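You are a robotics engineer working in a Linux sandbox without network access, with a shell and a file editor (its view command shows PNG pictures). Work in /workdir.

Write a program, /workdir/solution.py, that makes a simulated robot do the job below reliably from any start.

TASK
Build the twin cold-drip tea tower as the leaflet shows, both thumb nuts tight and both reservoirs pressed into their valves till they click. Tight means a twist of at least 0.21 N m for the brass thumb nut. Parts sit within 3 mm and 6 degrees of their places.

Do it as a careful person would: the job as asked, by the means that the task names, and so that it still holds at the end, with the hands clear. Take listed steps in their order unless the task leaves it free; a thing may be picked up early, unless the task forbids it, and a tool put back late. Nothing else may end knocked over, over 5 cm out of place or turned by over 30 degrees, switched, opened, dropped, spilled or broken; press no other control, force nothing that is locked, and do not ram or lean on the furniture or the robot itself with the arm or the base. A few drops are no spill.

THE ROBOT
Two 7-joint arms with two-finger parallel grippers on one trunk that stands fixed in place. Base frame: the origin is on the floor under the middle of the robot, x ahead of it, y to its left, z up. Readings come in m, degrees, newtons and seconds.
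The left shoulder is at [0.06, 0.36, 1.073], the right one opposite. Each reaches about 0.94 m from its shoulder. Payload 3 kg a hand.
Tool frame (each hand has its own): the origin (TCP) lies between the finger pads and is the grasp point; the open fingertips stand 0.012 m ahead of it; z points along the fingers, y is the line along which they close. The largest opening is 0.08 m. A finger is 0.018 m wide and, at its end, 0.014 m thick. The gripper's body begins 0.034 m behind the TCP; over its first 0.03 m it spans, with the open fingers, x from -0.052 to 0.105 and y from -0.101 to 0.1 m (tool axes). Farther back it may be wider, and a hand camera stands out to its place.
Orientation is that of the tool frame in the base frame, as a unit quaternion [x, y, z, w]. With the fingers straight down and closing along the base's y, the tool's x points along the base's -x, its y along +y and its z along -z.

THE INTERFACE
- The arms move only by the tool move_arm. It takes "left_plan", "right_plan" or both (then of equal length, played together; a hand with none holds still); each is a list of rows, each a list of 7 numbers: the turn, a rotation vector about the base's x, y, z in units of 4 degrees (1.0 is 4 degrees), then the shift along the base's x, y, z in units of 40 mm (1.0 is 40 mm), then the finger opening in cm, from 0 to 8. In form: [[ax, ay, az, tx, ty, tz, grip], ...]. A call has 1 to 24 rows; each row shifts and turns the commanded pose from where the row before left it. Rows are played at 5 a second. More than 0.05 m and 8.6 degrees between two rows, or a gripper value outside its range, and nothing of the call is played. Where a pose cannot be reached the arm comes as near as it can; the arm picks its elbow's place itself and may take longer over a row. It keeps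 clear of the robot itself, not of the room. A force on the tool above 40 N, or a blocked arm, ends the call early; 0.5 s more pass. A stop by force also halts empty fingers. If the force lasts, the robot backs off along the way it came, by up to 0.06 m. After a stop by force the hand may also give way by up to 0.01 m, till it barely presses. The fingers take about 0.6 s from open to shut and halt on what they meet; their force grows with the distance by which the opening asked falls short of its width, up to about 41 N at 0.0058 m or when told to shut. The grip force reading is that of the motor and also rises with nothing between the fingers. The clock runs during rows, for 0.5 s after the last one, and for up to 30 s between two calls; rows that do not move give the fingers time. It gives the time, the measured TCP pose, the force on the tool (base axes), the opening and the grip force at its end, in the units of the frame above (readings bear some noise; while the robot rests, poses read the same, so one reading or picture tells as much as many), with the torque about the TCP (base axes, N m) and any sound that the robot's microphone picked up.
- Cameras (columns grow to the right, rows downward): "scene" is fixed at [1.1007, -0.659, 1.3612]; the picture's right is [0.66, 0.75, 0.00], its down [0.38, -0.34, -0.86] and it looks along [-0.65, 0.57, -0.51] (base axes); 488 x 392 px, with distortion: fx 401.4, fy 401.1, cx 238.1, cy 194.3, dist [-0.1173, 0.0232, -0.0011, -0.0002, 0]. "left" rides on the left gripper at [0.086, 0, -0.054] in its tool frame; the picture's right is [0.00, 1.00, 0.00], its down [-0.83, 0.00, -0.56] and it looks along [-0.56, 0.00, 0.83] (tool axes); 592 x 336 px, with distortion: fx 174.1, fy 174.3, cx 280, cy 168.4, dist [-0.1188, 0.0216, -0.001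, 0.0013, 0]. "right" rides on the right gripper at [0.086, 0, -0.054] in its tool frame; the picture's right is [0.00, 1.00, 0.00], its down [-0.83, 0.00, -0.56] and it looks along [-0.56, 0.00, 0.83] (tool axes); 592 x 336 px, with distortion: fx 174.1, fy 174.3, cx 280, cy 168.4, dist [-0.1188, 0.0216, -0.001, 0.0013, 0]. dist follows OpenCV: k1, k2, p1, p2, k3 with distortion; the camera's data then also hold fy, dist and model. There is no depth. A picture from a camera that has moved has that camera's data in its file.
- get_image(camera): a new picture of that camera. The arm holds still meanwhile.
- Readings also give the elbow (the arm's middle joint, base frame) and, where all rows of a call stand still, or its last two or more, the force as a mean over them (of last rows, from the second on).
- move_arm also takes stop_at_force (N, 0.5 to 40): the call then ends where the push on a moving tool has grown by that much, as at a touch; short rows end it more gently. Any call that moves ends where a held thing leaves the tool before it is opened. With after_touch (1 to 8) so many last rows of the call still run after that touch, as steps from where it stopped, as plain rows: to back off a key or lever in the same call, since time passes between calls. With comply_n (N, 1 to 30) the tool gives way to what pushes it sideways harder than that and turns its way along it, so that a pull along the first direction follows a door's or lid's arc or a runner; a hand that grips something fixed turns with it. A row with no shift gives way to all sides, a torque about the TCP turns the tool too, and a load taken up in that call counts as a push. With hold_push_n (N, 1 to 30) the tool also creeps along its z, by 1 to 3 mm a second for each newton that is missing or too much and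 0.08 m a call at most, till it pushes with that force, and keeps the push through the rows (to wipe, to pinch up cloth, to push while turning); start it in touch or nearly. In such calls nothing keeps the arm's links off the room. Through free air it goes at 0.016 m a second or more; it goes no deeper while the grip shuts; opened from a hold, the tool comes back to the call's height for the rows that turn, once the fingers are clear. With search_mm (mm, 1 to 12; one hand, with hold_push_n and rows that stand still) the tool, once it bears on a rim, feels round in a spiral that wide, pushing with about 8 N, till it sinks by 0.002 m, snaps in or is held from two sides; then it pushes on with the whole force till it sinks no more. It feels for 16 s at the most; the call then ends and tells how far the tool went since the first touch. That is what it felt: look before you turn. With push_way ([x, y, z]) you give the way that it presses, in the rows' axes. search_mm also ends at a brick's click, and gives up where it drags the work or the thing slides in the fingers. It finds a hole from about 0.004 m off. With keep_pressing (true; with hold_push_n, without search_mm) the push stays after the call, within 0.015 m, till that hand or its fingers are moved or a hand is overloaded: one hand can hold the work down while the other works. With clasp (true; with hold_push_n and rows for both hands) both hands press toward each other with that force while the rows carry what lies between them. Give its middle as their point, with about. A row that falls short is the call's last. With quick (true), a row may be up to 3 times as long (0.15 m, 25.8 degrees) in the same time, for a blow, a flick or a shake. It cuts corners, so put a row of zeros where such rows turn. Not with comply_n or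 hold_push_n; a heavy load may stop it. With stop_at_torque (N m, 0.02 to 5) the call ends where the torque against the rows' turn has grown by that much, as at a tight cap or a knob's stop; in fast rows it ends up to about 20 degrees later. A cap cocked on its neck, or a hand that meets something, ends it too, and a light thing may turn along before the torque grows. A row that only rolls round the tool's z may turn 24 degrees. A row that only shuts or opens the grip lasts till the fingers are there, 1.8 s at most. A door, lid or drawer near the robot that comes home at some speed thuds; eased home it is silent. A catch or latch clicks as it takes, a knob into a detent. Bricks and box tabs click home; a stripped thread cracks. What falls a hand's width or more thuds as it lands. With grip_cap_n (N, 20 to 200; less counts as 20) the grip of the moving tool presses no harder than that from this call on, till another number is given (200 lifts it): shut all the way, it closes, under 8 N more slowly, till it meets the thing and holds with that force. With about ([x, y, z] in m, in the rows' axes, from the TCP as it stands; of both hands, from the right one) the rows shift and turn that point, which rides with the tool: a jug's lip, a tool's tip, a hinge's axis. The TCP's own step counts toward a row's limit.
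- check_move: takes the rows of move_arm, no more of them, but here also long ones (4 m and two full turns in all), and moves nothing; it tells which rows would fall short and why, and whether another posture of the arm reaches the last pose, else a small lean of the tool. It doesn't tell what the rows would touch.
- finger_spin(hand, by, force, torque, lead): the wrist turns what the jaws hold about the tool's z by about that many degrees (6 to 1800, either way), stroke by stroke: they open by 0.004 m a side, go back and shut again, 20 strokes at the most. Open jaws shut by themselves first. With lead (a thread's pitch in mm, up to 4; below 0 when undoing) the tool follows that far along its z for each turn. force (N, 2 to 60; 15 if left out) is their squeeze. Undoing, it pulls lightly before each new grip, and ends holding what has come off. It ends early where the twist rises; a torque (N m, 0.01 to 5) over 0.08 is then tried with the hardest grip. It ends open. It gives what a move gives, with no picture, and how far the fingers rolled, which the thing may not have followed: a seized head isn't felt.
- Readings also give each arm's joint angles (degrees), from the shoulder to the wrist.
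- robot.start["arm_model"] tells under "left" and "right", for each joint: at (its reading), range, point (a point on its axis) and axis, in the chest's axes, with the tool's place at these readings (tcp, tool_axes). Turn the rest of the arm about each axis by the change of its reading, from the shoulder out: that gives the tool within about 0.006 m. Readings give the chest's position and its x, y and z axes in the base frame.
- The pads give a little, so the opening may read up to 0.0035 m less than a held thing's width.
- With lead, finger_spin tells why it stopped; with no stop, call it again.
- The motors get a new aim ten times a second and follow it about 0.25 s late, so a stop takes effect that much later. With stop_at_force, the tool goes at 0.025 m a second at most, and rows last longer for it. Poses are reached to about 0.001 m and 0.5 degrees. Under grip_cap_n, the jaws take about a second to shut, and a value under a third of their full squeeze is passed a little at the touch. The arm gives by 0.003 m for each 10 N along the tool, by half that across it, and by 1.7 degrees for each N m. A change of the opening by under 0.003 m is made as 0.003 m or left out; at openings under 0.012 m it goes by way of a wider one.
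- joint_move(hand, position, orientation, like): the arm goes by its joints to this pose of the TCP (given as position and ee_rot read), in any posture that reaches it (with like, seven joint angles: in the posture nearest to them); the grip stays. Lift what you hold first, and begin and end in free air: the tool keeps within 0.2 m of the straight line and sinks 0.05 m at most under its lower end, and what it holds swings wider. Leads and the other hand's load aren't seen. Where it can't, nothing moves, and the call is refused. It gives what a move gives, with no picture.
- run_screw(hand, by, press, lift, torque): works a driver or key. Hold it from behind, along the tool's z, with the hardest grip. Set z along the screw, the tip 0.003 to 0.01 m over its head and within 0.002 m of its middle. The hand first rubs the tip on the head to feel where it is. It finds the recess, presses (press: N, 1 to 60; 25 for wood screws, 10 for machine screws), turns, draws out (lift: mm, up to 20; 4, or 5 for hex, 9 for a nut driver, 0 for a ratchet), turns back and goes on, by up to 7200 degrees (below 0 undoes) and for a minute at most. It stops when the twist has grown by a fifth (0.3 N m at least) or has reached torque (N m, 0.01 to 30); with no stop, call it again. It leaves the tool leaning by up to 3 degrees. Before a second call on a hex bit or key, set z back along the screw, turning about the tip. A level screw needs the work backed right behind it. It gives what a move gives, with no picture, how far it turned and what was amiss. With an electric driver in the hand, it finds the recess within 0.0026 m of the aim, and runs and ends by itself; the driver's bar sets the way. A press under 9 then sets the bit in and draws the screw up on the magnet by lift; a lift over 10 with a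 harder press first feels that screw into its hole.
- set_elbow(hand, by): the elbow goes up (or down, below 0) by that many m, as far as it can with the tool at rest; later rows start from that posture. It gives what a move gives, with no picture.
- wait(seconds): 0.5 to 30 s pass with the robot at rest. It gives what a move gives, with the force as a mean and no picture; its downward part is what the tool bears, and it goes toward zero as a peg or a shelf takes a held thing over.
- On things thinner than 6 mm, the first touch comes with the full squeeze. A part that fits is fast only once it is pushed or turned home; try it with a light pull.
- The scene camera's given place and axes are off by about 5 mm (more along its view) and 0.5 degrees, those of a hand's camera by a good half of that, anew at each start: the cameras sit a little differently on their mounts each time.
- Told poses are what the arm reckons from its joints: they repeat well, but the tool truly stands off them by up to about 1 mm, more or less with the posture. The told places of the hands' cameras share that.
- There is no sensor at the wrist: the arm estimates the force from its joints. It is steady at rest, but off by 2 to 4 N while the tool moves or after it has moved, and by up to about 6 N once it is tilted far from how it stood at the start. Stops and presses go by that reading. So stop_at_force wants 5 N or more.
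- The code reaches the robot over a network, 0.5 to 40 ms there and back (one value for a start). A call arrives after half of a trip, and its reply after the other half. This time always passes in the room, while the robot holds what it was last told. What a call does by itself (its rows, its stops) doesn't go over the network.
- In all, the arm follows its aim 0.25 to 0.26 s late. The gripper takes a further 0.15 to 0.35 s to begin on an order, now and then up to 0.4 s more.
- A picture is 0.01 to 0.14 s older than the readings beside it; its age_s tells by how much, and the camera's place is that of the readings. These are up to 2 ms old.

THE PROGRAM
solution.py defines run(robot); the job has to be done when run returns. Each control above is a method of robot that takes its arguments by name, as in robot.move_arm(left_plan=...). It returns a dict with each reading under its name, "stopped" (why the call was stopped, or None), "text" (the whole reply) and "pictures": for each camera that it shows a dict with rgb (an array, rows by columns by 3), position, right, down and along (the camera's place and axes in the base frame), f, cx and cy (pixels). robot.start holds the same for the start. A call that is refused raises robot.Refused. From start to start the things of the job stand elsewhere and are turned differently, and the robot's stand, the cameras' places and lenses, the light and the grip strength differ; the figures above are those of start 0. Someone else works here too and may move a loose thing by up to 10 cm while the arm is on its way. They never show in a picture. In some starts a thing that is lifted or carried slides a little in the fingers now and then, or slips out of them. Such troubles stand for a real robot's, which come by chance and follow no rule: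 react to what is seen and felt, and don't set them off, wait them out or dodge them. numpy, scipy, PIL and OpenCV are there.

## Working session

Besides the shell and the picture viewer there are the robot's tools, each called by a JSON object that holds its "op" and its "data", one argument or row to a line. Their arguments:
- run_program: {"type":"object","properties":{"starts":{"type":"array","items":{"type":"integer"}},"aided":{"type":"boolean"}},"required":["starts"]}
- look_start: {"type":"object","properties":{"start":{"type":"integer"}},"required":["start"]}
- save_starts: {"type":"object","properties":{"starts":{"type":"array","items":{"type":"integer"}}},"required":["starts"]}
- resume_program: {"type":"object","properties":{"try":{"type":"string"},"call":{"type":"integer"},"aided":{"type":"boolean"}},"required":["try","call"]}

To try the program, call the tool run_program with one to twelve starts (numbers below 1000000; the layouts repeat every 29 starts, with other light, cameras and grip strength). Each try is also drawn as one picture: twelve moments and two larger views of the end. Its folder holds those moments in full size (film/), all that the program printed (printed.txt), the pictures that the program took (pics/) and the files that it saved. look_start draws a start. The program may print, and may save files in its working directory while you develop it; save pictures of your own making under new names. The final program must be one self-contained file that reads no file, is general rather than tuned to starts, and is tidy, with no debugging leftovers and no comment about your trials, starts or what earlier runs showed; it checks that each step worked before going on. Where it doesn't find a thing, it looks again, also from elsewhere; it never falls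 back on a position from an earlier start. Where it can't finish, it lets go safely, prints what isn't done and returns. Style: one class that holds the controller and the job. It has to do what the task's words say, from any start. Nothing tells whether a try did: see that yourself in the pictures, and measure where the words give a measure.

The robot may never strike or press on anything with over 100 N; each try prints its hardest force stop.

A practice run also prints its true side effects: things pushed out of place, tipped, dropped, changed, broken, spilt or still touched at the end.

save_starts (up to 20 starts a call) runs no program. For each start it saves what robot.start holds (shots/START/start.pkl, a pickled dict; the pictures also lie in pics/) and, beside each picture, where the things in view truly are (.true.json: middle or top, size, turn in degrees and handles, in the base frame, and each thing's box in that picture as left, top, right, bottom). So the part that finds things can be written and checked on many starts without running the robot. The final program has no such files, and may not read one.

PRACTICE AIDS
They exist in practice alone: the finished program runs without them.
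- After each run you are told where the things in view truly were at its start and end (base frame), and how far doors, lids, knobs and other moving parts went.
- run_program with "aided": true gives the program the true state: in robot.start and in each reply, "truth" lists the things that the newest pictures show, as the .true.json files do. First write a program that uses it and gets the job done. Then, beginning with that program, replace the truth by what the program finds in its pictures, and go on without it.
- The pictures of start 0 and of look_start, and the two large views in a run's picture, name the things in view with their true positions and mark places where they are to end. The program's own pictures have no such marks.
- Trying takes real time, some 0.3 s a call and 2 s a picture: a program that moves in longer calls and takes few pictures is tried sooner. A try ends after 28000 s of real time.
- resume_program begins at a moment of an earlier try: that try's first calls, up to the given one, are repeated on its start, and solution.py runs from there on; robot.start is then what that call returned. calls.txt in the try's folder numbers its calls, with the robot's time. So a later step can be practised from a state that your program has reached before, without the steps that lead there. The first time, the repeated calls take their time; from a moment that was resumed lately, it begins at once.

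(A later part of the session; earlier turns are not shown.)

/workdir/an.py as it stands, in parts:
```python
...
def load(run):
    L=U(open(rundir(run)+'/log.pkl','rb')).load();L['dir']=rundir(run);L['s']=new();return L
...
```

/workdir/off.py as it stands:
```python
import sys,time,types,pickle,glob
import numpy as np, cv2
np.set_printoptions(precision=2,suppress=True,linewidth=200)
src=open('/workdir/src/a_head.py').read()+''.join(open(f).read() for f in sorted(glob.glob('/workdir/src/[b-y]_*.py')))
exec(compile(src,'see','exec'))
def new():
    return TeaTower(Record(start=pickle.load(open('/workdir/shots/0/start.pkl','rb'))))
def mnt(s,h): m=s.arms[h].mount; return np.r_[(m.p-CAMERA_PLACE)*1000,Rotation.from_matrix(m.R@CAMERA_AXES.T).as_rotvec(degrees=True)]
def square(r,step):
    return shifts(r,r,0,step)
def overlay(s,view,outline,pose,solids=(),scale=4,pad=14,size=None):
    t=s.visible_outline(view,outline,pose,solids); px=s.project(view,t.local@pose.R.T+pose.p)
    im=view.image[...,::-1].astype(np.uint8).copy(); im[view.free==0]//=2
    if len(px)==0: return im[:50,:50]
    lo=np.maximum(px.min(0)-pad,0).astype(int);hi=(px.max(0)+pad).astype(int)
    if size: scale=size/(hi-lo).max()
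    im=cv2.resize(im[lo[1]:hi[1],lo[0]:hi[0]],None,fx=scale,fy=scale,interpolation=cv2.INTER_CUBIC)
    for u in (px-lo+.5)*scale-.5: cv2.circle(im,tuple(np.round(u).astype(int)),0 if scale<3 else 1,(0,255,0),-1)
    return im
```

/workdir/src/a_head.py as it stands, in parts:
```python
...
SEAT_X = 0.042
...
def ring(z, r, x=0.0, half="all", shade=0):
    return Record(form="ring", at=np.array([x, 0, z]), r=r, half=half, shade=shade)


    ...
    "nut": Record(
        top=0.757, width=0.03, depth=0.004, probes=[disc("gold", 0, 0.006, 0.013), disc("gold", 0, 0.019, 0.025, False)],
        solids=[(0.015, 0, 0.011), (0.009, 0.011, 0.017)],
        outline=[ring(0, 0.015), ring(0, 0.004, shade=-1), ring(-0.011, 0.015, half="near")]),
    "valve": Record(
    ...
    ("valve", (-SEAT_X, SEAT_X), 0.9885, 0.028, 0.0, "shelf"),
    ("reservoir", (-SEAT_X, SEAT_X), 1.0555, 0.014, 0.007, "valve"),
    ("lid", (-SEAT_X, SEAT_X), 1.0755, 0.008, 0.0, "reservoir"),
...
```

```bash
cd /workdir; cat /tmp/ex1.py; echo ------; cat /tmp/ex2.py; echo -----; cat runs/018_start0/printed.txt | cut -c1-220 | head -120; ls runs/018_start0 runs/016_start0 | head -80; cat vw.py
```

```text
def tr(d,name):
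    return [(t['centre'],t['yaw'],t['tilt']) for t in (d.robot.truth or []) if name in t['name'] and t['centre'][2]>0.85]
def st(d,arm,tag,names=('nut','base')):
    r=d.reading;h=arm.hand
    d.robot.get_image(camera=h)
    print(tag,'#',d.robot.n,'t',r['t'],r[h+'_position'],angles_of(Rotation.from_quat(r[h+'_ee_rot']).as_matrix(),0),'F',r[h+'_wrist_force'],'M',r[h+'_moment'],'w',r[h+'_grip_width'],[tr(d,n) for n in names])
def steps(d,arm,by,n,tag,every=4):
    M=[]
    for k in range(n):
        d.go(arm,None,arm.angles+(by,0,0),rest=1);M.append(d.reading[arm.hand+'_moment'][2])
        if k%every==every-1: st(d,arm,tag+' sent %.1f'%arm.angles[0])
    print(tag,M,'mean %.3f sd %.3f'%(np.mean(M),np.std(M)))
def experiment(d,tag):
    arm=d.arms['right']
    for k in range(4):
        d.reading=d.robot.finger_spin(hand=arm.hand,by=1800,force=25,torque=0.3,lead=1.25);st(d,arm,'spin')
        if d.reading['stopped']: break
    d.look(arm);arm.opening=0.044
    steps(d,arm,-1.5,16,'free',16)
    d.go(arm,None,arm.angles+(24,0,0),rest=2)
    d.set_fingers(arm,0)
    steps(d,arm,-1.5,24,'tight')
    d.set_fingers(arm,0.044);d.look(arm);d.go(arm,None,arm.angles+(10,0,0),rest=2);d.set_fingers(arm,0)
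    steps(d,arm,1.5,24,'loose')
    for tq in (0.3,0.45,0.7):
        d.reading=d.robot.finger_spin(hand=arm.hand,by=300,force=25,torque=tq,lead=1.25);st(d,arm,'spin%.2f'%tq)
------
def experiment(d,tag):
    L,R=d.arms['left'],d.arms['right']
    d.go(L,(0.5,0.3,1.2),(0,0,0));d.go(R,(0.5,-0.3,1.2),(0,0,0))
    d.go(R,(0.5,-0.2,1.19),(90,-45,0));d.go(L,(0.5,0.13,1.17),(0,0,0))
    out=[]
    for yaw,pos in ((0,(0.5,-0.05,1.19)),(-45,(0.5,-0.05,1.19)),(-90,(0.5,-0.04,1.19)),(-135,(0.5,-0.05,1.19)),(-180,(0.5,-0.05,1.19))):
        d.go(L,None,(yaw,0,0),rest=2);d.go(R,pos,rest=3);v=d.look(R)
        out.append((v.id,d.reading['left_position'],d.reading['left_ee_rot']))
    d.go(R,(0.5,-0.06,1.1),(90,-60,0))
    for yaw in (-180,-90,0):
        d.go(L,None,(yaw,0,0),rest=3);v=d.look(R)
        out.append((v.id,d.reading['left_position'],d.reading['left_ee_rot']))
    pickle.dump(out,open('hand.pkl','wb'))
-----
   #382 finger_spin: fingers rolled: 1040.0 | strokes: 7
spin # 382 t 639.8 [0.4, -0.0638, 0.9951] [-99.49   0.82   0.09] F [-2.4, -1.7, -1.7] M [0.02, -0.33, -0.11] w 0.0443 0.0 118.7 {'fingers rolled': '1040.0', 'strokes': '7'}
     [[([0.4, -0.063, 0.987], 80.0, 0)], [([0.512, -0.06, 0.865], 1.0, 0)]]
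   #384 finger_spin: fingers rolled: 900.0 | strokes: 6
spin # 384 t 703.4 [0.4002, -0.0634, 0.993] [-100.55    1.25    0.29] F [0.4, -0.3, -0.7] M [0.03, -0.07, -0.12] w 0.0443 0.1 118.6 {'fingers rolled': '900.0', 'strokes': '6'}
     [[([0.4, -0.063, 0.984], -101.0, 0)], [([0.512, -0.061, 0.865], 1.0, 0)]]
   #386 finger_spin: fingers rolled: 364.0 | strokes: 5 | stopped: the twist at the wrist rose to the torque asked for
spin # 386 t 749.1 [0.4002, -0.0636, 0.9918] [52.72 -1.13 -0.05] F [-1.5, -2.4, -0.1] M [0.16, -0.21, -0.01] w 0.0443 0.0 -20.0 {'stopped': 'the twist at the wrist rose to the torque asked for', 'fingers rolled': '364.0'
     [[([0.4, -0.063, 0.982], -128.0, 0)], [([0.512, -0.061, 0.865], 1.0, 0)]]
   fingers 0.0 -> 28.1 gf 41.6
shut # 389 t 750.9 [0.4002, -0.0635, 0.9919] [52.72 -1.08  0.11] F [-3.2, -3.2, 0.9] M [0.14, -0.49, -0.1] w 0.0281 41.6 -20.0 {}
turn # 390 t 752.0 [0.4002, -0.0635, 0.9919] [52.36 -1.08  0.11] F [-1.8, -2.4, 0.1] M [0.19, -0.33, 0.23] w 0.0281 41.4 -19.8 {}
     [[([0.4, -0.063, 0.982], -128.0, 0)], [([0.512, -0.061, 0.865], 1.0, 0)]]
turn # 392 t 753.1 [0.4002, -0.0635, 0.9919] [51.8  -1.07  0.11] F [-1.0, -2.4, 0.1] M [0.04, -0.23, 0.22] w 0.0281 40.8 -19.2 {}
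     [[([0.4, -0.063, 0.982], -128.0, 0)], [([0.512, -0.061, 0.865], 1.0, 0)]]
turn # 394 t 754.2 [0.4002, -0.0634, 0.9919] [51.08 -1.07  0.12] F [-1.2, -2.5, -0.3] M [0.02, -0.24, 0.15] w 0.0281 41.0 -18.5 {}
     [[([0.4, -0.063, 0.982], -128.0, 0)], [([0.512, -0.061, 0.865], 1.0, 0)]]
turn # 396 t 755.4 [0.4003, -0.0634, 0.9918] [50.57 -1.07  0.13] F [-1.9, -2.6, 0.3] M [0.15, -0.11, 0.41] w 0.0281 40.8 -17.9 {}
     [[([0.4, -0.063, 0.982], -129.0, 0)], [([0.512, -0.061, 0.865], 1.0, 0)]]
turn # 398 t 756.5 [0.4003, -0.0634, 0.9918] [49.9  -1.07  0.13] F [-1.7, -3.0, -0.2] M [0.03, -0.19, 0.11] w 0.0281 40.8 -17.3 {}
     [[([0.4, -0.063, 0.982], -129.0, 0)], [([0.512, -0.061, 0.865], 1.0, 0)]]
turn # 400 t 757.6 [0.4003, -0.0634, 0.9918] [49.28 -1.07  0.14] F [-2.0, -2.4, 0.1] M [0.01, -0.19, 0.46] w 0.0281 41.0 -16.7 {}
     [[([0.4, -0.063, 0.982], -129.0, 0)], [([0.512, -0.061, 0.865], 1.0, 0)]]
turn # 402 t 758.7 [0.4003, -0.0634, 0.9918] [48.31 -1.07  0.15] F [-1.2, -1.4, -0.4] M [-0.04, -0.37, 0.25] w 0.0281 41.0 -15.8 {}
     [[([0.4, -0.063, 0.982], -130.0, 0)], [([0.512, -0.061, 0.865], 1.0, 0)]]
turn # 404 t 759.9 [0.4003, -0.0634, 0.9918] [47.8  -1.07  0.15] F [-1.1, -2.5, -0.4] M [0.12, -0.23, 0.11] w 0.0281 41.5 -15.4 {}
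     [[([0.4, -0.063, 0.982], -130.0, 0)], [([0.512, -0.061, 0.865], 1.0, 0)]]
   fingers 40.0 -> 40.0 gf 0.1
TAKE #408 t763 real545 nut right [ 561. -183.  757.] tilt 16 along 0 aside 0 roll 0 yaws -60 0 gaps [15.86 17.32]
   take.locate  #412 p [ 560.7 -182.9  757.1] d [-0.3 -0.2 -0.1] [ 0. -0. -0.] q0.80 n49
   take.locate  #414 p [ 560.9 -182.9  757.4] d [ 0.1 -0.   0.3] [-0. -0. -0.] q0.85 n137
   lower #416 788.4->758.4 at 758.2  F [-0.5, -1.3, 1.3] M [0.13, -0.23, 0.02]
   fingers 0.0 -> 29.2 gf 40.8
   check_grip   #418 p [-0.1  0.3  1.1] d [-0.1  0.3  0.3] [0.01 0.01 0.  ] q0.86 n83
   check_grip   #418 p [-1.6  0.2  2.1] d [-1.6  0.2  1.3] [ 0.01 -0.51  0.  ] q0.89 n87
   lower #419 758.2->793.2 at 793.5  F [0.6, -1.9, -0.7] M [0.08, 0.0, -0.1]
   check_grip   #423 p [-0.3  0.2  1.1] d [-0.3  0.2  0.4] [-0.    0.01 -0.  ] q0.80 n77
   check_grip   #423 p [-2.2  0.2  2.5] d [-2.1 -0.   1.5] [ 0.01 -0.75  0.  ] q0.90 n87
   lower #425 766.2->755.2 at 758.2 TOUCH F [-1.5, -2.2, 0.4] M [0.06, -0.24, -0.01]
   fingers 40.0 -> 40.3 gf 0.0
TAKE #427 t792 real606 nut right [ 420. -220.  757.] tilt 0 along 0 aside 0 roll 0 yaws 20 31 gaps [25.97  6.  ]
   take.locate  #432 p [ 419.4 -219.4  757. ] d [-0.6  0.6 -0. ] [ 0. -0. -0.] q0.89 n57
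   take.locate  #434 p [ 419.4 -219.4  757.4] d [-0.1  0.   0.4] [-0.  0.  0.] q0.86 n149
   lower #436 786.4->756.4 at 756.9  F [-1.9, -1.4, 0.3] M [0.08, -0.3, -0.03]
   fingers 0.0 -> 28.1 gf 40.9
   check_grip   #438 p [-0.2  0.2 -0.5] d [-0.7  0.2  0.1] [-0.02  0.01 -0.  ] q0.80 n73
   check_grip   #438 p [-2.4  0.2  1. ] d [-3.   0.2  1.6] [-0.01 -0.58  0.  ] q0.84 n78
   lower #439 756.8->791.8 at 792.5  F [-2.0, -1.9, -0.8] M [0.08, -0.25, -0.17]
 FIT #439 nut 0.112
   check_grip   #444 p [ 0.3  0.3 -0.8] d [-0.3  0.3 -0.2] [0.   0.01 0.  ] q0.68 n62
   check_grip   #444 p [-2.9  0.2  1.3] d [-2.8 -0.   1.8] [ 0.03 -0.98  0.  ] q0.82 n76
   find_tower   #444 p [513.5 -59.2 767. ] d [-0.7 -0.1  1. ] [-0.02 -0.01 -0.08] q0.77 n301
   aim          #444 p [625.3 -56.6 990.6] d [-0.2  0.   0.6] [ 0.  0. -0.] q0.71 n24
   check_grip   #447 p [ 0.3  0.3 -0.8] d [-0.3  0.3 -0.1] [-0.    0.02  0.  ] q0.78 n71
   check_grip   #447 p [-2.6  0.2  1.1] d [-2.9 -0.   1.9] [ 0.   -0.47  0.  ] q0.88 n82
   aim          #447 p [625.3 -56.6 990.6] d [-0.2  0.   0.6] [ 0. -0. -0.] q0.65 n34
   check_grip   #449 p [ 0.3  0.4 -0.8] d [-0.3  0.4 -0.2] [-0.    0.01  0.  ] q0.76 n68
   check_grip   #449 p [-2.7  0.3  1.2] d [-3.  -0.   1.9] [ 0.   -0.51  0.  ] q0.91 n84
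   aim          #449 p [625.4 -56.3 990.5] d [-0.1  0.3  0.5] [ 0. -0.  0.] q0.71 n47
   lower #451 1009.7->986.7 at 998.2 TOUCH F [-1.2, -0.4, 0.4] M [0.02, -0.32, 0.03]
   home 998.7 touch 998.2
   #452 finger_spin: fingers rolled: 1000.0 | strokes: 7
spin # 452 t 886.9 [0.6245, -0.0584, 0.9952] [-69.32   0.48   0.5 ] F [-1.7, 0.3, 0.8] M [-0.13, -0.17, -0.11] w 0.0443 0.1 97.4 {'fingers rolled': '1000.0', 'strokes': '7'}
     [[([0.4, -0.063, 0.982], -131.0, 0)], [([0.512, -0.061, 0.865], 1.0, 0)]]
   #454 finger_spin: fingers rolled: 900.0 | strokes: 6
spin # 454 t 951.0 [0.6243, -0.0584, 0.9919] [-69.89  -0.51   0.07] F [-2.2, -1.9, 0.2] M [-0.05, -0.27, -0.11] w 0.0443 0.1 98.4 {'fingers rolled': '900.0', 'strokes': '6'}
     [[([0.4, -0.063, 0.982], -131.0, 0)], [([0.512, -0.061, 0.865], 1.0, 0)]]
   #456 finger_spin: fingers rolled: 459.0 | strokes: 7
spin # 456 t 1012.6 [0.6244, -0.0587, 0.9913] [-0.57  0.34 -0.  ] F [-1.1, -1.5, 1.1] M [0.09, -0.22, 0.06] w 0.0443 0.1 30.7 {'fingers rolled': '459.0', 'strokes': '7'}
     [[([0.4, -0.064, 0.982], -131.0, 0)], [([0.512, -0.061, 0.865], 1.0, 0)]]
   #458 finger_spin: fingers rolled: 1.0 | strokes: 2 | stopped: the twist at the wrist rose to the torque asked for
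spin # 458 t 1025.5 [0.6247, -0.0587, 0.9914] [-2.52  0.34 -0.01] F [-1.0, -0.9, 0.3] M [0.05, -0.18, -0.1] w 0.0443 0.1 32.6 {'stopped': 'the twist at the wrist rose to the torque asked for', 'fingers rolled': '1.0', 's
     [[([0.4, -0.064, 0.982], -131.0, 0)], [([0.512, -0.061, 0.865], 1.0, 0)]]
   fingers 0.0 -> 28.1 gf 40.8
shut # 461 t 1027.0 [0.6247, -0.0587, 0.9914] [-2.52  0.34 -0.01] F [-2.3, -1.8, 1.6] M [-0.11, -0.23, -0.13] w 0.0281 40.8 32.6 {}
   #462 move_arm: stopped in row 3 (right hand): the torque grew by the amount asked; the commanded pose is now the measured one
prove # 462 t 1028.0 [0.6246, -0.0587, 0.9914] [-2.75  0.34 -0.01] F [-1.8, -1.0, 0.9] M [-0.2, -0.11, -0.04] w 0.0281 41.6 32.8 {'stopped': 'stopped in row 3 (right hand): the torque grew by the amount', 'stopped in row
     [[([0.4, -0.064, 0.982], -131.0, 0)], [([0.512, -0.061, 0.865], 1.0, 0)]]
   fingers 40.0 -> 40.0 gf 0.1
   fingers 0.0 -> 28.1 gf 40.6
shut # 466 t 1030.9 [0.6247, -0.0587, 0.9914] [-2.64  0.34 -0.01] F [-2.6, -2.0, 1.3] M [-0.03, -0.26, -0.13] w 0.0281 40.6 32.8 {}
   #467 move_arm: stopped in row 4 (right hand): the torque grew by the amount asked; the commanded pose is now the measured one
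prove # 467 t 1032.4 [0.6246, -0.0587, 0.9914] [-3.21  0.34 -0.01] F [-2.5, -2.0, 1.1] M [0.14, -0.21, -0.24] w 0.0281 40.9 33.4 {'stopped': 'stopped in row 4 (right hand): the torque grew by the amount', 'stopped in row
     [[([0.4, -0.064, 0.982], -131.0, 0)], [([0.512, -0.061, 0.865], 1.0, 0)]]
   fingers 40.0 -> 40.0 gf 0.0
   fingers 0.0 -> 28.1 gf 40.8
shut # 471 t 1035.5 [0.6247, -0.0587, 0.9914] [-3.21  0.34 -0.12] F [-0.2, -0.5, 0.2] M [0.33, -0.18, -0.08] w 0.0281 40.8 33.3 {}
   fingers 40.0 -> 40.0 gf 0.0
   fit_in       #476 p [626.9 -57.7 990.1] d [ 1.5 -1.4 -0.4] [-0. -0. -0.] q0.86 n82
TAKE #476 t1039 real1406 valve left [714.  48. 791.] tilt 0 along 0 aside 0 roll 0 yaws 0 -39 gaps [5.6 4. ]
   take.locate  #480 p [714.   48.1 791.2] d [-0.3  0.   0. ] [ 0.  0. -0.] q0.74 n49
   take.locate  #482 p [713.6  48.4 790.8] d [-0.4  0.4 -0.4] [ 0.   -0.01 -0.  ] q0.68 n123
   lower #484 819.8->789.8 at 789.9  F [-0.9, 1.9, 1.3] M [-0.26, 0.18, -0.09]
   fingers 0.0 -> 33.1 gf 40.9
   check_grip   #486 p [-0.   0.9 -1.5] d [ 0.1  0.9 -0.7] [-0.02 -0.11 -0.  ] q0.65 n70
   check_grip   #486 p [ 0.6  0.8 -1.7] d [ 0.8  0.8 -0.9] [-0.01 -2.51 -0.  ] q0.77 n83
   lower #487 790.1->825.1 at 825.0  F [-1.0, 1.4, 2.7] M [-0.13, 0.15, -0.14]
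 FIT #487 valve 0.042
   check_grip   #490 p [-0.3  0.9 -0.7] d [-0.2  0.9  0.1] [ 0. -0. -0.] q0.59 n65
   check_grip   #490 p [ 0.4  0.8 -1.4] d [ 0.5 -0.1  0.1] [ 0.02 -3.18  0.  ] q0.65 n72
   find_tower   #490 p [514.3 -59.4 765.6] d [ 0.8 -0.2 -0.4] [-0.   -0.    0.01] q0.88 n169
   aim          #490 p [514.5 -59.1 973.2] d [ 0.2  0.3 -0.3] [ 0. -0.  0.] q0.83 n116
   check_grip   #493 p [-0.3  0.9 -0.7] d [-0.2  0.9  0.1] [ 0.  0. -0.] q0.59 n65
   check_grip   #493 p [ 0.5  0.8 -1.5] d [ 0.8 -0.1 -0.8] [ 0.01 -3.17  0.  ] q0.65 n71
   aim          #493 p [514.5 -59.  973.1] d [ 0.2  0.3 -0.4] [ 0.02 -0.05 -0.1 ] q0.91 n305
   check_grip   #495 p [-0.3  0.9 -0.7] d [-0.2  0.9  0.1] [ 0.01 -0.   -0.  ] q0.57 n63
   check_grip   #495 p [ 0.4  0.8 -1.3] d [ 0.7 -0.  -0.7] [ 0.01 -3.49  0.  ] q0.62 n68
   aim          #495 p [514.5 -59.  973.2] d [ 0.2  0.4 -0.3] [ 0.01 -0.08 -0.1 ] q0.93 n486
   lower #498 1018.8->994.8 at 993.0  F [-0.2, 0.4, 1.8] M [-0.11, 0.11, -0.04]
   lower #499 994.8->975.8 at 987.5 TOUCH F [-0.7, 1.4, 2.7] M [-0.15, 0.21, -0.1]
   home 987.8 touch 987.5
   fingers 44.0 -> 44.3 gf 0.0
   fit_in       #504 p [556.5 -59.  988.4] d [ 0.  -1.  -0.1] [-0.01 -0.01 -0.  ] q0.87 n88
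TAKE #504 t1083 real1490 valve left [442.  49. 791.] tilt -8 along 0 aside 0 roll 0 yaws -60 -49 gaps [3.72 4.51]
   take.locate  #507 p [442.1  49.4 791.2] d [-0.1  0.2 -0. ] [-0. -0. -0.] q0.86 n59
   take.locate  #509 p [441.9  49.5 791.7] d [-0.2  0.1  0.5] [-0.   -0.01 -0.  ] q0.75 n144
   lower #511 821.8->791.8 at 791.9  F [-1.3, 0.9, 1.7] M [-0.13, 0.03, 0.17]
   fingers 0.0 -> 33.1 gf 41.1
   check_grip   #513 p [0.5 0.8 0.2] d [ 0.5  0.8 -0.2] [ 0.03 -0.11 -0.  ] q0.72 n78
   check_grip   #513 p [0.8 0.8 0. ] d [ 0.8  0.8 -0.3] [ 0.04 -1.73 -0.  ] q0.73 n79
runs/016_start0:
calls.txt
film
film.png
log.pkl
pics
printed.txt
solution.py
state_093.pkl
state_105.pkl
state_131.pkl
state_142.pkl
state_159.pkl
state_170.pkl
state_187.pkl
state_199.pkl
state_217.pkl
state_229.pkl
state_255.pkl
state_266.pkl
state_287.pkl
state_299.pkl
state_320.pkl
state_332.pkl
state_357.pkl
state_369.pkl
state_381.pkl

runs/018_start0:
calls.txt
film
film.png
log.pkl
pics
printed.txt
solution.py
state_408.pkl
state_427.pkl
state_439.pkl
state_476.pkl
state_487.pkl
state_504.pkl
state_514.pkl
state_531.pkl
state_541.pkl
state_575.pkl
state_586.pkl
state_605.pkl
state_615.pkl
state_629.pkl
state_640.pkl
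import pickle, cv2, numpy as np, glob, json, sys
def load(run):
    return pickle.load(open(glob.glob(f'/workdir/runs/{run}*')[0]+'/log.pkl','rb'))
def bgr(p): return np.ascontiguousarray(p['rgb'][:,:,::-1])
def mont(ims,cols,name='/workdir/v/a.png',scale=1):
    ims=[cv2.resize(i,None,fx=scale,fy=scale,interpolation=cv2.INTER_CUBIC) if scale!=1 else i for i in ims]
    H=max(i.shape[0] for i in ims);W=max(i.shape[1] for i in ims)
    ims=[cv2.copyMakeBorder(i,0,H-i.shape[0],0,W-i.shape[1],0) for i in ims]
    while len(ims)%cols: ims.append(np.zeros_like(ims[0]))
    cv2.imwrite(name,np.vstack([np.hstack(ims[i:i+cols]) for i in range(0,len(ims),cols)]))
def proj(p,X):
    X=np.asarray(X,float); d=X-p['position']
    x=d@p['right'];y=d@p['down'];z=d@p['along']
    x=x/z;y=y/z;k1,k2,p1,p2,k3=p['dist'];r2=x*x+y*y;k=1+k1*r2+k2*r2*r2+k3*r2**3
    xd=x*k+2*p1*x*y+p2*(r2+2*x*x);yd=y*k+p1*(r2+2*y*y)+2*p2*x*y
    return np.stack([p['f']*xd+p['cx'],p['fy']*yd+p['cy']],-1)
def plane(p,o,u,v,ur,vr,res):
    a=np.arange(ur[0],ur[1],res);b=np.arange(vr[1],vr[0],-res)
    X=np.asarray(o)+a[None,:,None]*np.asarray(u)+b[:,None,None]*np.asarray(v)
    uv=proj(p,X).astype(np.float32)
    return cv2.remap(bgr(p),uv[...,0],uv[...,1],cv2.INTER_CUBIC)
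def side(p,xy,zr,hw=0.04,res=0.0002,grid=0.01):
    d=np.r_[np.asarray(xy)-p['position'][:2],0];d/=np.linalg.norm(d);u=np.cross(d,[0,0,1])
    im=plane(p,[xy[0],xy[1],0],u,[0,0,1],(-hw,hw),zr,res)
    for z in np.arange(np.ceil(zr[0]/grid)*grid,zr[1],grid):
        y=int(round((zr[1]-z)/res)); cv2.line(im,(0,y),(12,y),(0,255,0),1); cv2.putText(im,f'{z*1000:.0f}',(14,y+4),0,0.4,(0,255,0),1)
    for a in np.arange(-hw,hw,grid):
        x=int(round((a+hw)/res)); cv2.line(im,(x,0),(x,10),(0,255,0),1)
    return im
def og(p,z,xr,yr,res=0.0005):
    im=plane(p,[0,0,z],[1,0,0],[0,1,0],xr,yr,res)
    for x in np.arange(np.ceil(xr[0]/.02)*.02,xr[1],.02):
        c=int(round((x-xr[0])/res)); cv2.line(im,(c,0),(c,8),(0,255,0)); cv2.putText(im,f'{x*1000:.0f}',(c-10,20),0,0.35,(0,255,0))
    for y in np.arange(np.ceil(yr[0]/.02)*.02,yr[1],.02):
        c=int(round((yr[1]-y)/res)); cv2.line(im,(0,c),(8,c),(0,255,0)); cv2.putText(im,f'{y*1000:.0f}',(10,c+4),0,0.35,(0,255,0))
    return im
def hs(ims):
    H=max(i.shape[0] for i in ims); return np.hstack([cv2.copyMakeBorder(i,0,H-i.shape[0],0,2,0) for i in ims])
def vs(ims):
    W=max(i.shape[1] for i in ims); return np.vstack([cv2.copyMakeBorder(i,0,2,0,W-i.shape[1],0) for i in ims])
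```

View /workdir/start0/pics/000_scene.png

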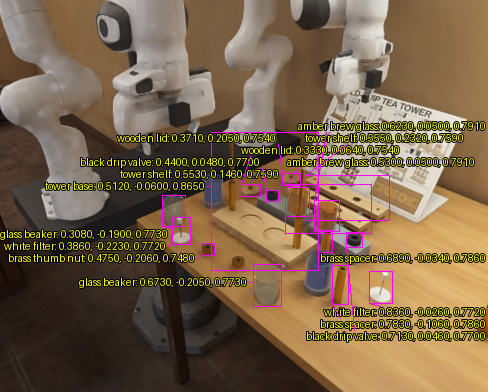

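```bash
cd /workdir; export OMP_NUM_THREADS=1; 
python - <<'E'
import re
s=open('src/a_head.py').read()
s=s.replace('("reservoir", (-SEAT_X, SEAT_X), 1.0555, 0.014, 0.007, "valve")','("reservoir", (-SEAT_X, SEAT_X), 1.0555, 0.014, 0.001, "valve")')
s=s.replace('outline=[ring(0, 0.015), ring(0, 0.004, shade=-1), ring(-0.011, 0.015, half="near")]','outline=[ring(0, 0.0145), ring(0, 0.004, shade=-1), ring(-0.011, 0.0145, half="near")]')
s=s.replace('top=0.757, width=0.03, depth=0.004','top=0.757, width=0.029, depth=0.004')
open('src/a_head.py','w').write(s)
E
(python t_plan.py 1 2 4 5 6 7 8 9 11 13 15 17 > v/planA.txt 2>&1 &) ; (python t_plan.py 18 19 20 21 22 23 24 25 26 27 28 > v/planB.txt 2>&1 &) ; sleep 1; cat t_opt.py; cat t_lay.py; cat t_det.py; cat data.py; python - <<'E'
import json,glob
f=sorted(glob.glob('/workdir/runs/018_start0/pics/*.true.json'))
print(len(f)); print(open(f[5]).read()[:900] if f else '')
E
```

```text
from t_plan import *
from scipy.optimize import differential_evolution as de
for st,xy,steps in ((3,(885,-149),(0,3,5,6)),(12,(829,-67),(0,3,5,6))):
  for step in steps:
    s=setup(st);part=min(s.loose,key=lambda p:np.linalg.norm(p.pose.p[:2]*1000-xy));k=part.kind
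    for x in s.seats: x.filled=x.step<step
    left={x.kind for x in s.seats if not x.filled};s.loose=[p for p in s.loose if p.kind in left]
    ob=np.float32(s.obstacles(part));own=s.solids_of(k,part.pose);M=KINDS[k]
    for name in ('top','rolled'):
      out=[]
      for arm in s.arms.values():
        def f(v):
            ax=attitude(v);op=0 if name=='top' else 0.04
            F=s.hand_spheres(arm,op)[len(arm.body):];low=(F[:,:3]@ax[2]-F[:,3]).min()
            pos=part.pose.p-ax[:,2]*0.008 if name=='top' else part.pose.p-UP*0.004-ax[:,2]*0.006
            pos[2]=part.pose.p[2]-low if name=='top' else max(pos[2],0.741-low)
            c,gap=s.strain(arm,pos,v,op,ob,own)
            return -gap if c<np.inf else 1+s.wrist(arm,pos,ax).stretch
        R=45 if name=='top' else 20
        r=de(f,[(-250,250),(-55,55),(-R,R)],maxiter=40,popsize=25,seed=1,polish=False,tol=0)
        out.append((r.fun,arm.hand,r.x))
      b=min(out,key=lambda o:o[0]);print(st,k,'step',step,name,b[1],'gap %.0f'%(-b[0]*1000),b[2],flush=True)
    spot=s.free_spots(part)[0]
    P=s.plan([part],[spot]);print('   plain %.0f'%(P.gap*1e3),end='')
    res=min([p for p in s.loose if p.kind=='reservoir'],key=lambda p:np.linalg.norm(p.pose.p-part.pose.p));s.loose=[p for p in s.loose if p is not res]
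    P=s.plan([part],[spot]);print('   without reservoir %.0f'%(P.gap*1e3),P.arm.hand,P.grasp.tilt,P.take_yaw)
from t_plan import *
def draw(s,name,sc=700):
    im=np.full((int(.8*sc),int(.8*sc),3),255,np.uint8)
    P=lambda p:(int((p[0]-.2)*sc),int((.5-p[1])*sc))
    cols={'beaker':(200,200,0),'filter':(150,150,150),'spacer':(0,100,200),'nut':(0,200,255),'lid':(0,160,0),'reservoir':(255,0,0),'valve':(0,0,0),'brew glass':(0,0,255),'shelf':(100,150,200)}
    def col(c,color,th=1):
        cx,cy,co,si,hx,hy,r=c[:7]
        if hx==0: cv2.circle(im,P((cx,cy)),int(r*sc),color,th)
        else: cv2.polylines(im,[np.int32([P((cx+a*hx*co-b*hy*si,cy+a*hx*si+b*hy*co)) for a,b in((-1,-1),(1,-1),(1,1),(-1,1))])],True,color,1)
    for c in s.tower_solids()+s.holders+s.obstacles()[:1]: col(c,(0,0,0))
    for p in s.loose: col(max(s.solids_of(p.kind,p.pose),key=lambda c:c[6]),cols[p.kind],-1)
    cv2.putText(im,name,(5,20),0,.7,(0,0,0),2);return im
if __name__=='__main__':
    from vw import mont
    R=[];ims=[]
    for st in range(29):
        s=setup(st)
        for p in s.loose: R.append((p.kind,st,*p.pose.p[:2],min(np.hypot(p.pose.p[0]-.06,p.pose.p[1]-y) for y in(.36,-.36))))
        print(st,(s.tower.p[:2]*1000).round(),round(heading(s.tower)),end=' | ')
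        if st in(3,10,12,14,16,18,25,27,28): ims.append(draw(s,str(st),560))
    print()
    for k in KINDS:
        a=np.array([r[2:] for r in R if r[0]==k])
        if len(a): print(k,a.min(0).round(3),a.max(0).round(3),np.sort(a[:,2])[-5:].round(3).tolist())
    mont(ims,3)
from off import *
from data import *
from truth import truth
from vw import hs,vs
names={'beaker':'glass beaker','shelf':'tower shelf','brew glass':'amber brew glass','filter':'white filter','spacer':'brass spacer','nut':'brass thumb nut','valve':'black drip valve','reservoir':'blue reservoir','lid':'wooden lid','base':'tower base'}
OUT={}
for st in map(int,sys.argv[1:]):
    t0=time.time();s=new();L=survey(st);V=[s.make_view(l['cam'],l['pic'],0.08) for l in L if l['tag'] in('sur','cal')]
    S=V[:sum(l['tag']=='sur' for l in L)]
    T=truth(st)
    def err(k,p):
        d=[np.linalg.norm(p.p[:2]-t['centre'][:2]) for t in T if t['name']==names.get(k)]
        return min(d)*1000 if d else -1
    c=s.candidates('base',S,1)[0]
    B={}
    for h in HANDS:
        W=[v for v in V if v.hand==h]
        b=s.fit(KINDS['base'].outline[:4],W,c[1],[.02,.02,.0005,.05,.05,5],search=square(.012,.002),calibrate=[.002]*3+[.2]*3)
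        B[h]=b=s.fit(KINDS['base'].outline,W,b,[.02,.02,.0007,.1,.1,5],calibrate=[.003]*3+[.35]*3)
    s.arms['left'].mount.p+=FINGERS_DOWN@((B['right'].p-B['left'].p)*[1,1,0])
    sol=[column(b.p,1,0,(.135,.055),heading(b))];OUT[st]={'base':[b]}
    line=''
    for k in KINDS:
        if k=='base':continue
        out=[]
        for sc,p in s.candidates(k,S,1 if k=='leaflet' else 6,sol):
            near=sorted(V,key=lambda v:np.linalg.norm(s.camera(v).p-p.p-v.R[:,0]*0.08))
            near=[v for v in near if s.sample(v.free,s.project(v,p.p[None]),0)[0,0]][:4]
            if k=='leaflet': f=s.fit(KINDS[k].outline,V,p,[.05,.01,.001,.5,.1,3],search=square(.01,.002)*[2,1,1,1,1,1])
            elif k=='shelf': f=s.fit(KINDS[k].outline,near,p,[.01,.01,.01,.1,.1,3],search=np.vstack([square(.008,.002)-np.eye(6)[2]*z for z in(0,.012)]))
            else: f=s.fit(KINDS[k].outline,near,p,[.01,.01,.001,.1,.1,.1],search=square(.008,.001))
            out.append((sc,f))
        out.sort(key=lambda o:-o[0]*o[1].quality**2)
        if k!='leaflet':
            for i in range(len(out)-1,0,-1):
                if any(np.linalg.norm(out[i][1].p-o[1].p)<0.015 for o in out[:i]): del out[i]
        OUT[st][k]=[o[1] for o in out[:2]]
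        if k=='leaflet':
            f=out[0][1];sol.append(column(f.p+f.R[:,1]*0.2,1,0,(1,.2),heading(f)));pass
        else:
            e=[err(k,o[1])-err('base',b) for o in out[:2]]
            line+=' %s %d/%d q%d/%d%s'%(k[:4],*[100*o[0]*o[1].quality**2 for o in out[1:3]],100*min(o[1].quality for o in out[:2]),100*max(o[1].quality for o in out[2:]),' BAD%d'%max(e) if (min(e) if k=='nut' and 0 else max(e))>4 and k!='nut' else '')
    print(st,line,flush=True)
    pickle.dump(OUT[st],open(f'v/det{st}.pkl','wb'))
import pickle,glob
def survey(s):
    run='009' if s<12 else '010' if s<21 else '011'
    return pickle.load(open(f'/workdir/runs/{run}_start{s}/log.pkl','rb'))
0
```

```bash
cd /workdir; export OMP_NUM_THREADS=1; python - <<'E'
from an import *
L=load('018')
i=sorted(L['views'])[5];print(L['views'][i][3][:3])
print([ (c[0],c[3].get('heard')) for c in L['calls'] if c[3].get('heard')])
print(L['calls'][3][3].keys())
E
grep -n "check_grip\|TAKE\|fit_in" runs/016_start0/printed.txt | cut -c1-130 | head -150
```

```text
[{'name': 'tower base', 'centre': [0.512, -0.061, 0.865], 'size': [0.27, 0.11, 0.25], 'yaw': 1.0, 'tilt': 0, 'foot_top_z': [0.74, 0.99]}, {'name': 'tower shelf', 'centre': [0.512, -0.06, 0.966], 'size': [0.26, 0.052, 0.015], 'yaw': 1.0, 'tilt': 0, 'foot_top_z': [0.959, 0.974]}, {'name': 'glass beaker', 'centre': [0.471, -0.062, 0.794], 'size': [0.056, 0.056, 0.066], 'yaw': 2.0, 'tilt': 0, 'foot_top_z': [0.761, 0.827]}]
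[(563, 'snap'), (598, 'snap')]
dict_keys(['stopped', 't', 'left_position', 'left_ee_rot', 'left_wrist_force', 'left_mean force', 'left_moment', 'left_grip_width', 'left_grasp_force', 'left_joint angles', 'left_elbow', 'right_position', 'right_ee_rot', 'right_wrist_force', 'right_mean force', 'right_moment', 'right_grip_width', 'right_grasp_force', 'right_joint angles', 'right_elbow', "right joints allow a turn about the tool's z of", 'chest position', 'chest axes'])
1:TAKE #93 t124 real9 shelf left [556. 233. 766.] tilt 0 along 35 aside 5 roll -4 yaws -181 2 gaps [ 1.81 20.  ]
6:   check_grip   #104 p [35.9  0.2 -0.9] d [ 0.6  0.2 -1.2] [ 0.17  0.01 -0.42] q0.82 n199
7:   check_grip   #104 p [35.9  0.4 -0.9] d [ 0.6  0.4 -1.2] [ 1.56 -0.03 -0.56] q0.95 n231
10:   check_grip   #115 p [36.1  0.3 -0.7] d [ 0.2 -0.1  0.2] [ 0.06 -0.31 -0.03] q0.77 n186
11:   check_grip   #115 p [36.1  0.3 -0.2] d [ 0.2 -0.1  0.7] [ 0.5  -1.05 -0.05] q0.90 n215
14:   check_grip   #118 p [36.1  0.3 -0.2] d [-0.  0. -0.] [-0.02  0.01 -0.07] q0.93 n223
15:   check_grip   #118 p [36.1  0.3 -0.2] d [-0.  0. -0.] [-0.17  0.06 -0.07] q0.94 n226
17:   check_grip   #120 p [36.1  0.3 -0.1] d [-0.  -0.   0.1] [ 0.03 -0.05  0.  ] q0.90 n217
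18:   check_grip   #120 p [36.1  0.3 -0.1] d [-0.   0.   0.1] [ 0.19 -0.07  0.01] q0.91 n219
25:   fit_in       #131 p [514.1 -58.1 866.6] d [0.7 0.4 0.6] [ 0.   -0.03  0.02] q0.91 n222
26:TAKE #131 t194 real162 brew glass left [532.  52. 831.] tilt 0 along 0 aside 0 roll 0 yaws -70 -28 gaps [11.94 22.01]
31:   check_grip   #141 p [ 0.4  0.9 -7. ] d [ 0.3  0.9 -0.1] [-0.07  0.05  0.  ] q0.67 n161
32:   check_grip   #141 p [-0.2  0.5 -6.8] d [-0.3  0.5  0.1] [ 0.02 -0.9   0.  ] q0.57 n138
35:   check_grip   #145 p [ 0.1  0.9 -6.9] d [-0.   0.9  0. ] [-0.06 -0.05  0.  ] q0.83 n200
36:   check_grip   #145 p [ 0.1  0.9 -6.9] d [-0.3 -0.   0.1] [-0.01 -0.23 -0.  ] q0.83 n199
39:   check_grip   #148 p [ 0.2  0.9 -6.9] d [0.1 0.9 0. ] [-0.04 -0.03  0.  ] q0.77 n186
40:   check_grip   #148 p [ 0.5  1.  -7.1] d [ 0.5  0.  -0.2] [-0.02  0.05  0.  ] q0.84 n200
42:   check_grip   #150 p [-0.   0.9 -6.8] d [-0.1  0.9  0.1] [ 0.05 -0.08  0.  ] q0.75 n179
43:   check_grip   #150 p [ 0.2  1.1 -6.9] d [ 0.   0.2 -0. ] [-0.05 -0.11  0.  ] q0.81 n194
49:   fit_in       #159 p [472.9 -59.7 922.7] d [ 0.1 -0.3  1.7] [0.01 0.01 0.  ] q0.78 n212
50:TAKE #159 t232 real253 brew glass left [624.  52. 831.] tilt 0 along 0 aside 0 roll 0 yaws -70 -38 gaps [21.67 17.91]
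55:   check_grip   #169 p [ 0.2  0.9 -6.7] d [-0.1  0.9  0.4] [-0.05 -0.04  0.  ] q0.74 n180
56:   check_grip   #169 p [ 0.   0.9 -6.6] d [-0.3  0.9  0.5] [-0.05 -0.11  0.  ] q0.76 n185
59:   check_grip   #173 p [ 0.3  0.8 -6.8] d [-0.   0.8  0.3] [ 0.07 -0.03 -0.  ] q0.74 n181
60:   check_grip   #173 p [-0.1  1.  -6.5] d [-0.3  0.1  0.2] [-0.01  0.06 -0.  ] q0.87 n215
63:   check_grip   #176 p [ 0.5  1.  -6.9] d [0.1 1.  0.2] [-0.03  0.05  0.  ] q0.84 n205
64:   check_grip   #176 p [ 0.4  1.  -6.8] d [0.1 0.2 0. ] [-0.04  0.19  0.  ] q0.84 n206
66:   check_grip   #178 p [ 0.5  0.9 -6.9] d [0.2 0.9 0.2] [0.   0.05 0.  ] q0.83 n202
67:   check_grip   #178 p [ 0.3  1.  -6.8] d [-0.1 -0.   0.1] [ 0.02  0.06 -0.  ] q0.81 n198
73:   fit_in       #187 p [557.2 -58.  923.1] d [ 0.3 -0.9  2.1] [0.01 0.01 0.  ] q0.75 n203
74:TAKE #187 t269 real336 filter right [ 388. -222.  803.] tilt 0 along 0 aside 0 roll 0 yaws 20 32 gaps [29.8  4. ]
79:   check_grip   #198 p [-0.6 -0.2  1.7] d [-0.5 -0.2 -0.1] [ 0.01 -0.06 -0.  ] q0.92 n93
80:   check_grip   #198 p [-0.7 -0.2  1.8] d [-0.6 -0.2 -0. ] [ 0.01 -0.14 -0.  ] q0.92 n93
83:   check_grip   #202 p [-0.3 -0.1  1.7] d [-0.3 -0.1 -0.1] [-0.   -0.09 -0.  ] q0.82 n83
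84:   check_grip   #202 p [ 2.2 -0.1  0.5] d [ 2.8  0.1 -1.2] [ 0.   -1.47 -0.  ] q0.75 n75
87:   check_grip   #205 p [-0.4 -0.1  1.7] d [-0.3 -0.1 -0.1] [-0.   -0.08 -0.  ] q0.79 n80
88:   check_grip   #205 p [ 0.7 -0.2  1.2] d [ 1.1 -0.  -0.6] [-0.02 -0.73 -0.  ] q0.78 n78
90:   check_grip   #207 p [-0.4 -0.1  1.8] d [-0.3 -0.1 -0.1] [ 0.01 -0.07 -0.  ] q0.73 n74
91:   check_grip   #207 p [-2.2 -0.   3.2] d [-1.8  0.1  1.4] [ 0.03 -0.12 -0.  ] q0.71 n70
98:   fit_in       #217 p [474.  -60.9 933. ] d [ 0.8 -0.3  0. ] [-0. -0. -0.] q0.86 n24
99:TAKE #217 t312 real413 filter left [839. -24. 804.] tilt -32 along 0 aside 0 roll 0 yaws -50 -38 gaps [16.87  5.36]
104:   check_grip   #228 p [1.7 0.3 3.8] d [-0.4  0.3 -0.8] [ 0.04 -0.04 -0.02] q0.78 n102
105:   check_grip   #228 p [-1.3  0.3  5.4] d [-3.4  0.3  0.8] [ 0.06  1.75 -0.04] q0.79 n98
108:   check_grip   #232 p [1.4 0.2 4.2] d [-0.7  0.2 -0.3] [ 0.02 -0.05 -0.01] q0.75 n97
109:   check_grip   #232 p [-1.4  0.5  6.3] d [-3.   0.3  2.5] [ 0.09  1.23 -0.06] q0.78 n98
112:   check_grip   #235 p [1.5 0.4 4.2] d [-0.6  0.4 -0.4] [ 0.11 -0.08 -0.07] q0.89 n115
113:   check_grip   #235 p [2.4 0.5 2.9] d [ 1.   0.3 -1.4] [ 0.11 -0.57 -0.07] q0.93 n120
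115:   check_grip   #237 p [1.6 0.5 4.1] d [-0.5  0.5 -0.4] [ 0.11 -0.07 -0.07] q0.87 n112
116:   check_grip   #237 p [2.5 0.6 2.8] d [ 1.   0.2 -1.4] [ 0.1  -0.7  -0.07] q0.95 n123
123:   check_grip   #244 p [2.8 0.4 4.7] d [0.6 0.4 0.2] [ 0.    0.02 -0.  ] q0.29 n38
124:   check_grip   #244 p [-2.   0.3  6.4] d [-3.6 -0.2  2.2] [ 0.04  0.91 -0.03] q0.57 n70
128:   check_grip   #248 p [-3.   0.   5.8] d [-1.  -0.3 -0.6] [ 0.03 -0.02 -0.02] q0.53 n63
129:   check_grip   #248 p [-2.7  0.1  5.3] d [-0.7 -0.2 -1.1] [ 0.03 -0.16 -0.02] q0.54 n64
133:   fit_in       #255 p [557.2 -57.9 933.5] d [0.1 0.4 0.5] [-0.  0.  0.] q0.97 n38
134:TAKE #255 t394 real612 spacer left [691. -33. 832.] tilt -16 along 0 aside 0 roll 0 yaws -140 -38 gaps [17.97  7.45]
139:   check_grip   #265 p [-0.4  0.3  4.7] d [0.  0.3 0.1] [ 0.07 -0.05 -0.02] q0.68 n103
140:   check_grip   #265 p [0.9 0.3 3.9] d [ 1.2  0.3 -0.6] [ 0.09 -0.86 -0.03] q0.70 n106
143:   check_grip   #271 p [-0.3  0.4  4.7] d [0.  0.4 0.2] [ 0.17 -0.07 -0.05] q0.66 n102
144:   check_grip   #271 p [-3.5  0.3  7.4] d [-3.1  0.   2.7] [ 0.05  1.58 -0.02] q0.71 n110
147:   check_grip   #274 p [-0.4  0.3  4.7] d [0.  0.3 0.2] [ 0.09 -0.06 -0.03] q0.63 n97
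148:   check_grip   #274 p [-3.4  0.5  7.3] d [-3.   0.1  2.6] [ 0.1   1.49 -0.03] q0.72 n112
150:   check_grip   #276 p [-0.3  0.4  4.7] d [0.1 0.4 0.1] [ 0.13 -0.05 -0.04] q0.69 n106
151:   check_grip   #276 p [-3.8  0.5  7.7] d [-3.4  0.3  3. ] [ 0.13  1.86 -0.04] q0.75 n117
158:   fit_in       #287 p [624.9 -55.5 959. ] d [-0.9  0.   1. ] [ 0.01 -0.01 -0.  ] q0.75 n84
159:TAKE #287 t443 real719 spacer right [ 786. -105.  831.] tilt 0 along 0 aside 0 roll 0 yaws 10 42 gaps [8.05 4.08]
164:   check_grip   #298 p [-0.5  0.4  1.1] d [-0.4  0.4 -0.4] [-0.01 -0.01 -0.  ] q0.75 n93
165:   check_grip   #298 p [-0.   0.4  0.8] d [ 0.1  0.4 -0.8] [ 0.02 -1.36  0.  ] q0.76 n93
168:   check_grip   #304 p [-0.4  0.4  1.1] d [-0.2  0.4 -0.4] [-0.03  0.   -0.  ] q0.72 n89
169:   check_grip   #304 p [1.2 0.5 0. ] d [ 1.7  0.1 -1.1] [-0.02 -0.56  0.  ] q0.71 n88
172:   check_grip   #307 p [-0.4  0.3  1.1] d [-0.2  0.3 -0.4] [-0.05  0.01 -0.  ] q0.72 n90
173:   check_grip   #307 p [ 1.3  0.4 -0.1] d [ 1.7 -0.  -1.2] [-0.03 -0.58 -0.  ] q0.76 n94
175:   check_grip   #309 p [-0.4  0.3  1.1] d [-0.2  0.3 -0.4] [-0.06  0.01 -0.  ] q0.75 n93
176:   check_grip   #309 p [ 1.6  0.4 -0.3] d [ 2.   0.  -1.3] [-0.07 -0.74 -0.  ] q0.75 n93
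183:   fit_in       #320 p [401.4 -62.  960. ] d [-0.2  0.5  2. ] [-0.03 -0.02  0.  ] q0.88 n81
184:TAKE #320 t492 real823 shelf left [554. 147. 766.] tilt 0 along 5 aside 0 roll 0 yaws -1 2 gaps [14.01 30.48]
189:   check_grip   #331 p [ 5.1  0.9 -0.3] d [-0.1  0.9 -0.1] [ 0.02 -0.18 -0.14] q0.94 n201
190:   check_grip   #331 p [ 5.   0.9 -0.3] d [-0.1  0.9 -0.1] [ 0.06 -0.2  -0.15] q0.93 n200
193:   check_grip   #341 p [ 5.1  0.9 -0.3] d [-0.1  0.9 -0.1] [-0.01 -0.19 -0.14] q0.86 n185
194:   check_grip   #341 p [ 5.1  0.9 -0.3] d [0. 0. 0.] [-0.09 -0.04 -0.03] q0.86 n185
197:   check_grip   #344 p [ 5.1  0.9 -0.3] d [-0.1  0.9 -0.1] [-0.01 -0.15 -0.16] q0.88 n189
198:   check_grip   #344 p [ 5.1  0.9 -0.3] d [-0.  0.  0.] [-0.14  0.02 -0.04] q0.90 n193
200:   check_grip   #346 p [ 5.   0.9 -0.3] d [-0.  0.  0.] [0.01 0.01 0.01] q0.89 n190
201:   check_grip   #346 p [ 5.   0.9 -0.3] d [-0.  0.  0.] [0.1  0.01 0.02] q0.89 n191
206:   check_grip   #350 p [ 5.1  0.9 -0.3] d [ 0. -0. -0.] [-0.04 -0.01  0.02] q0.92 n196
207:   check_grip   #350 p [ 5.1  0.8 -0.3] d [ 0.  -0.1 -0. ] [-0.27 -0.02  0.01] q0.93 n198
211:   fit_in       #357 p [513.9 -58.2 973.8] d [ 0.4 -0.   0.8] [ 0.   -0.04 -0.03] q0.91 n225
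212:TAKE #357 t542 real954 nut right [ 477. -205.  757.] tilt 0 along 0 aside 0 roll 0 yaws 40 41 gaps [13.82  6.  ]
217:   check_grip   #368 p [ 0.1  0.3 -1. ] d [-0.5  0.3 -0.3] [ 0.02  0.01 -0.  ] q0.60 n56
218:   check_grip   #368 p [-2.3  0.2  0.4] d [-2.8  0.2  1.1] [ 0.02  0.05 -0.  ] q0.83 n77
221:   check_grip   #374 p [-2.3  0.2  0.4] d [-0.1  0.   0.1] [ 0.01 -0.   -0.  ] q0.80 n75
222:   check_grip   #374 p [-3.   0.2  0.9] d [-0.7 -0.   0.5] [ 0.01 -0.38 -0.  ] q0.79 n74
225:   check_grip   #377 p [-2.3  0.2  0.5] d [-0.   0.1  0.1] [ 0.02 -0.01 -0.  ] q0.87 n82
226:   check_grip   #377 p [-2.9  0.2  0.9] d [-0.6 -0.   0.4] [ 0.02 -0.37  0.  ] q0.87 n82
228:   check_grip   #379 p [-2.3  0.2  0.5] d [-0.1  0.   0.1] [ 0.03 -0.01 -0.  ] q0.90 n85
229:   check_grip   #379 p [-3.   0.2  0.9] d [-0.7 -0.   0.5] [ 0.02 -0.5   0.  ] q0.89 n84
243:    self.fit_in(plan.arm, seats[plan.goal], plan.put_yaw)
245:  File "solution.py", line 1114, in fit_in
246:    s.snap(('fit_in',arm.hand,[i for i,x in enumerate(s.seats) if x is seat][0],yaw));print(' FIT #%d'%s.robot.n,seat.kind,sea
248:  File "solution.py", line 1005, in fit_in
```

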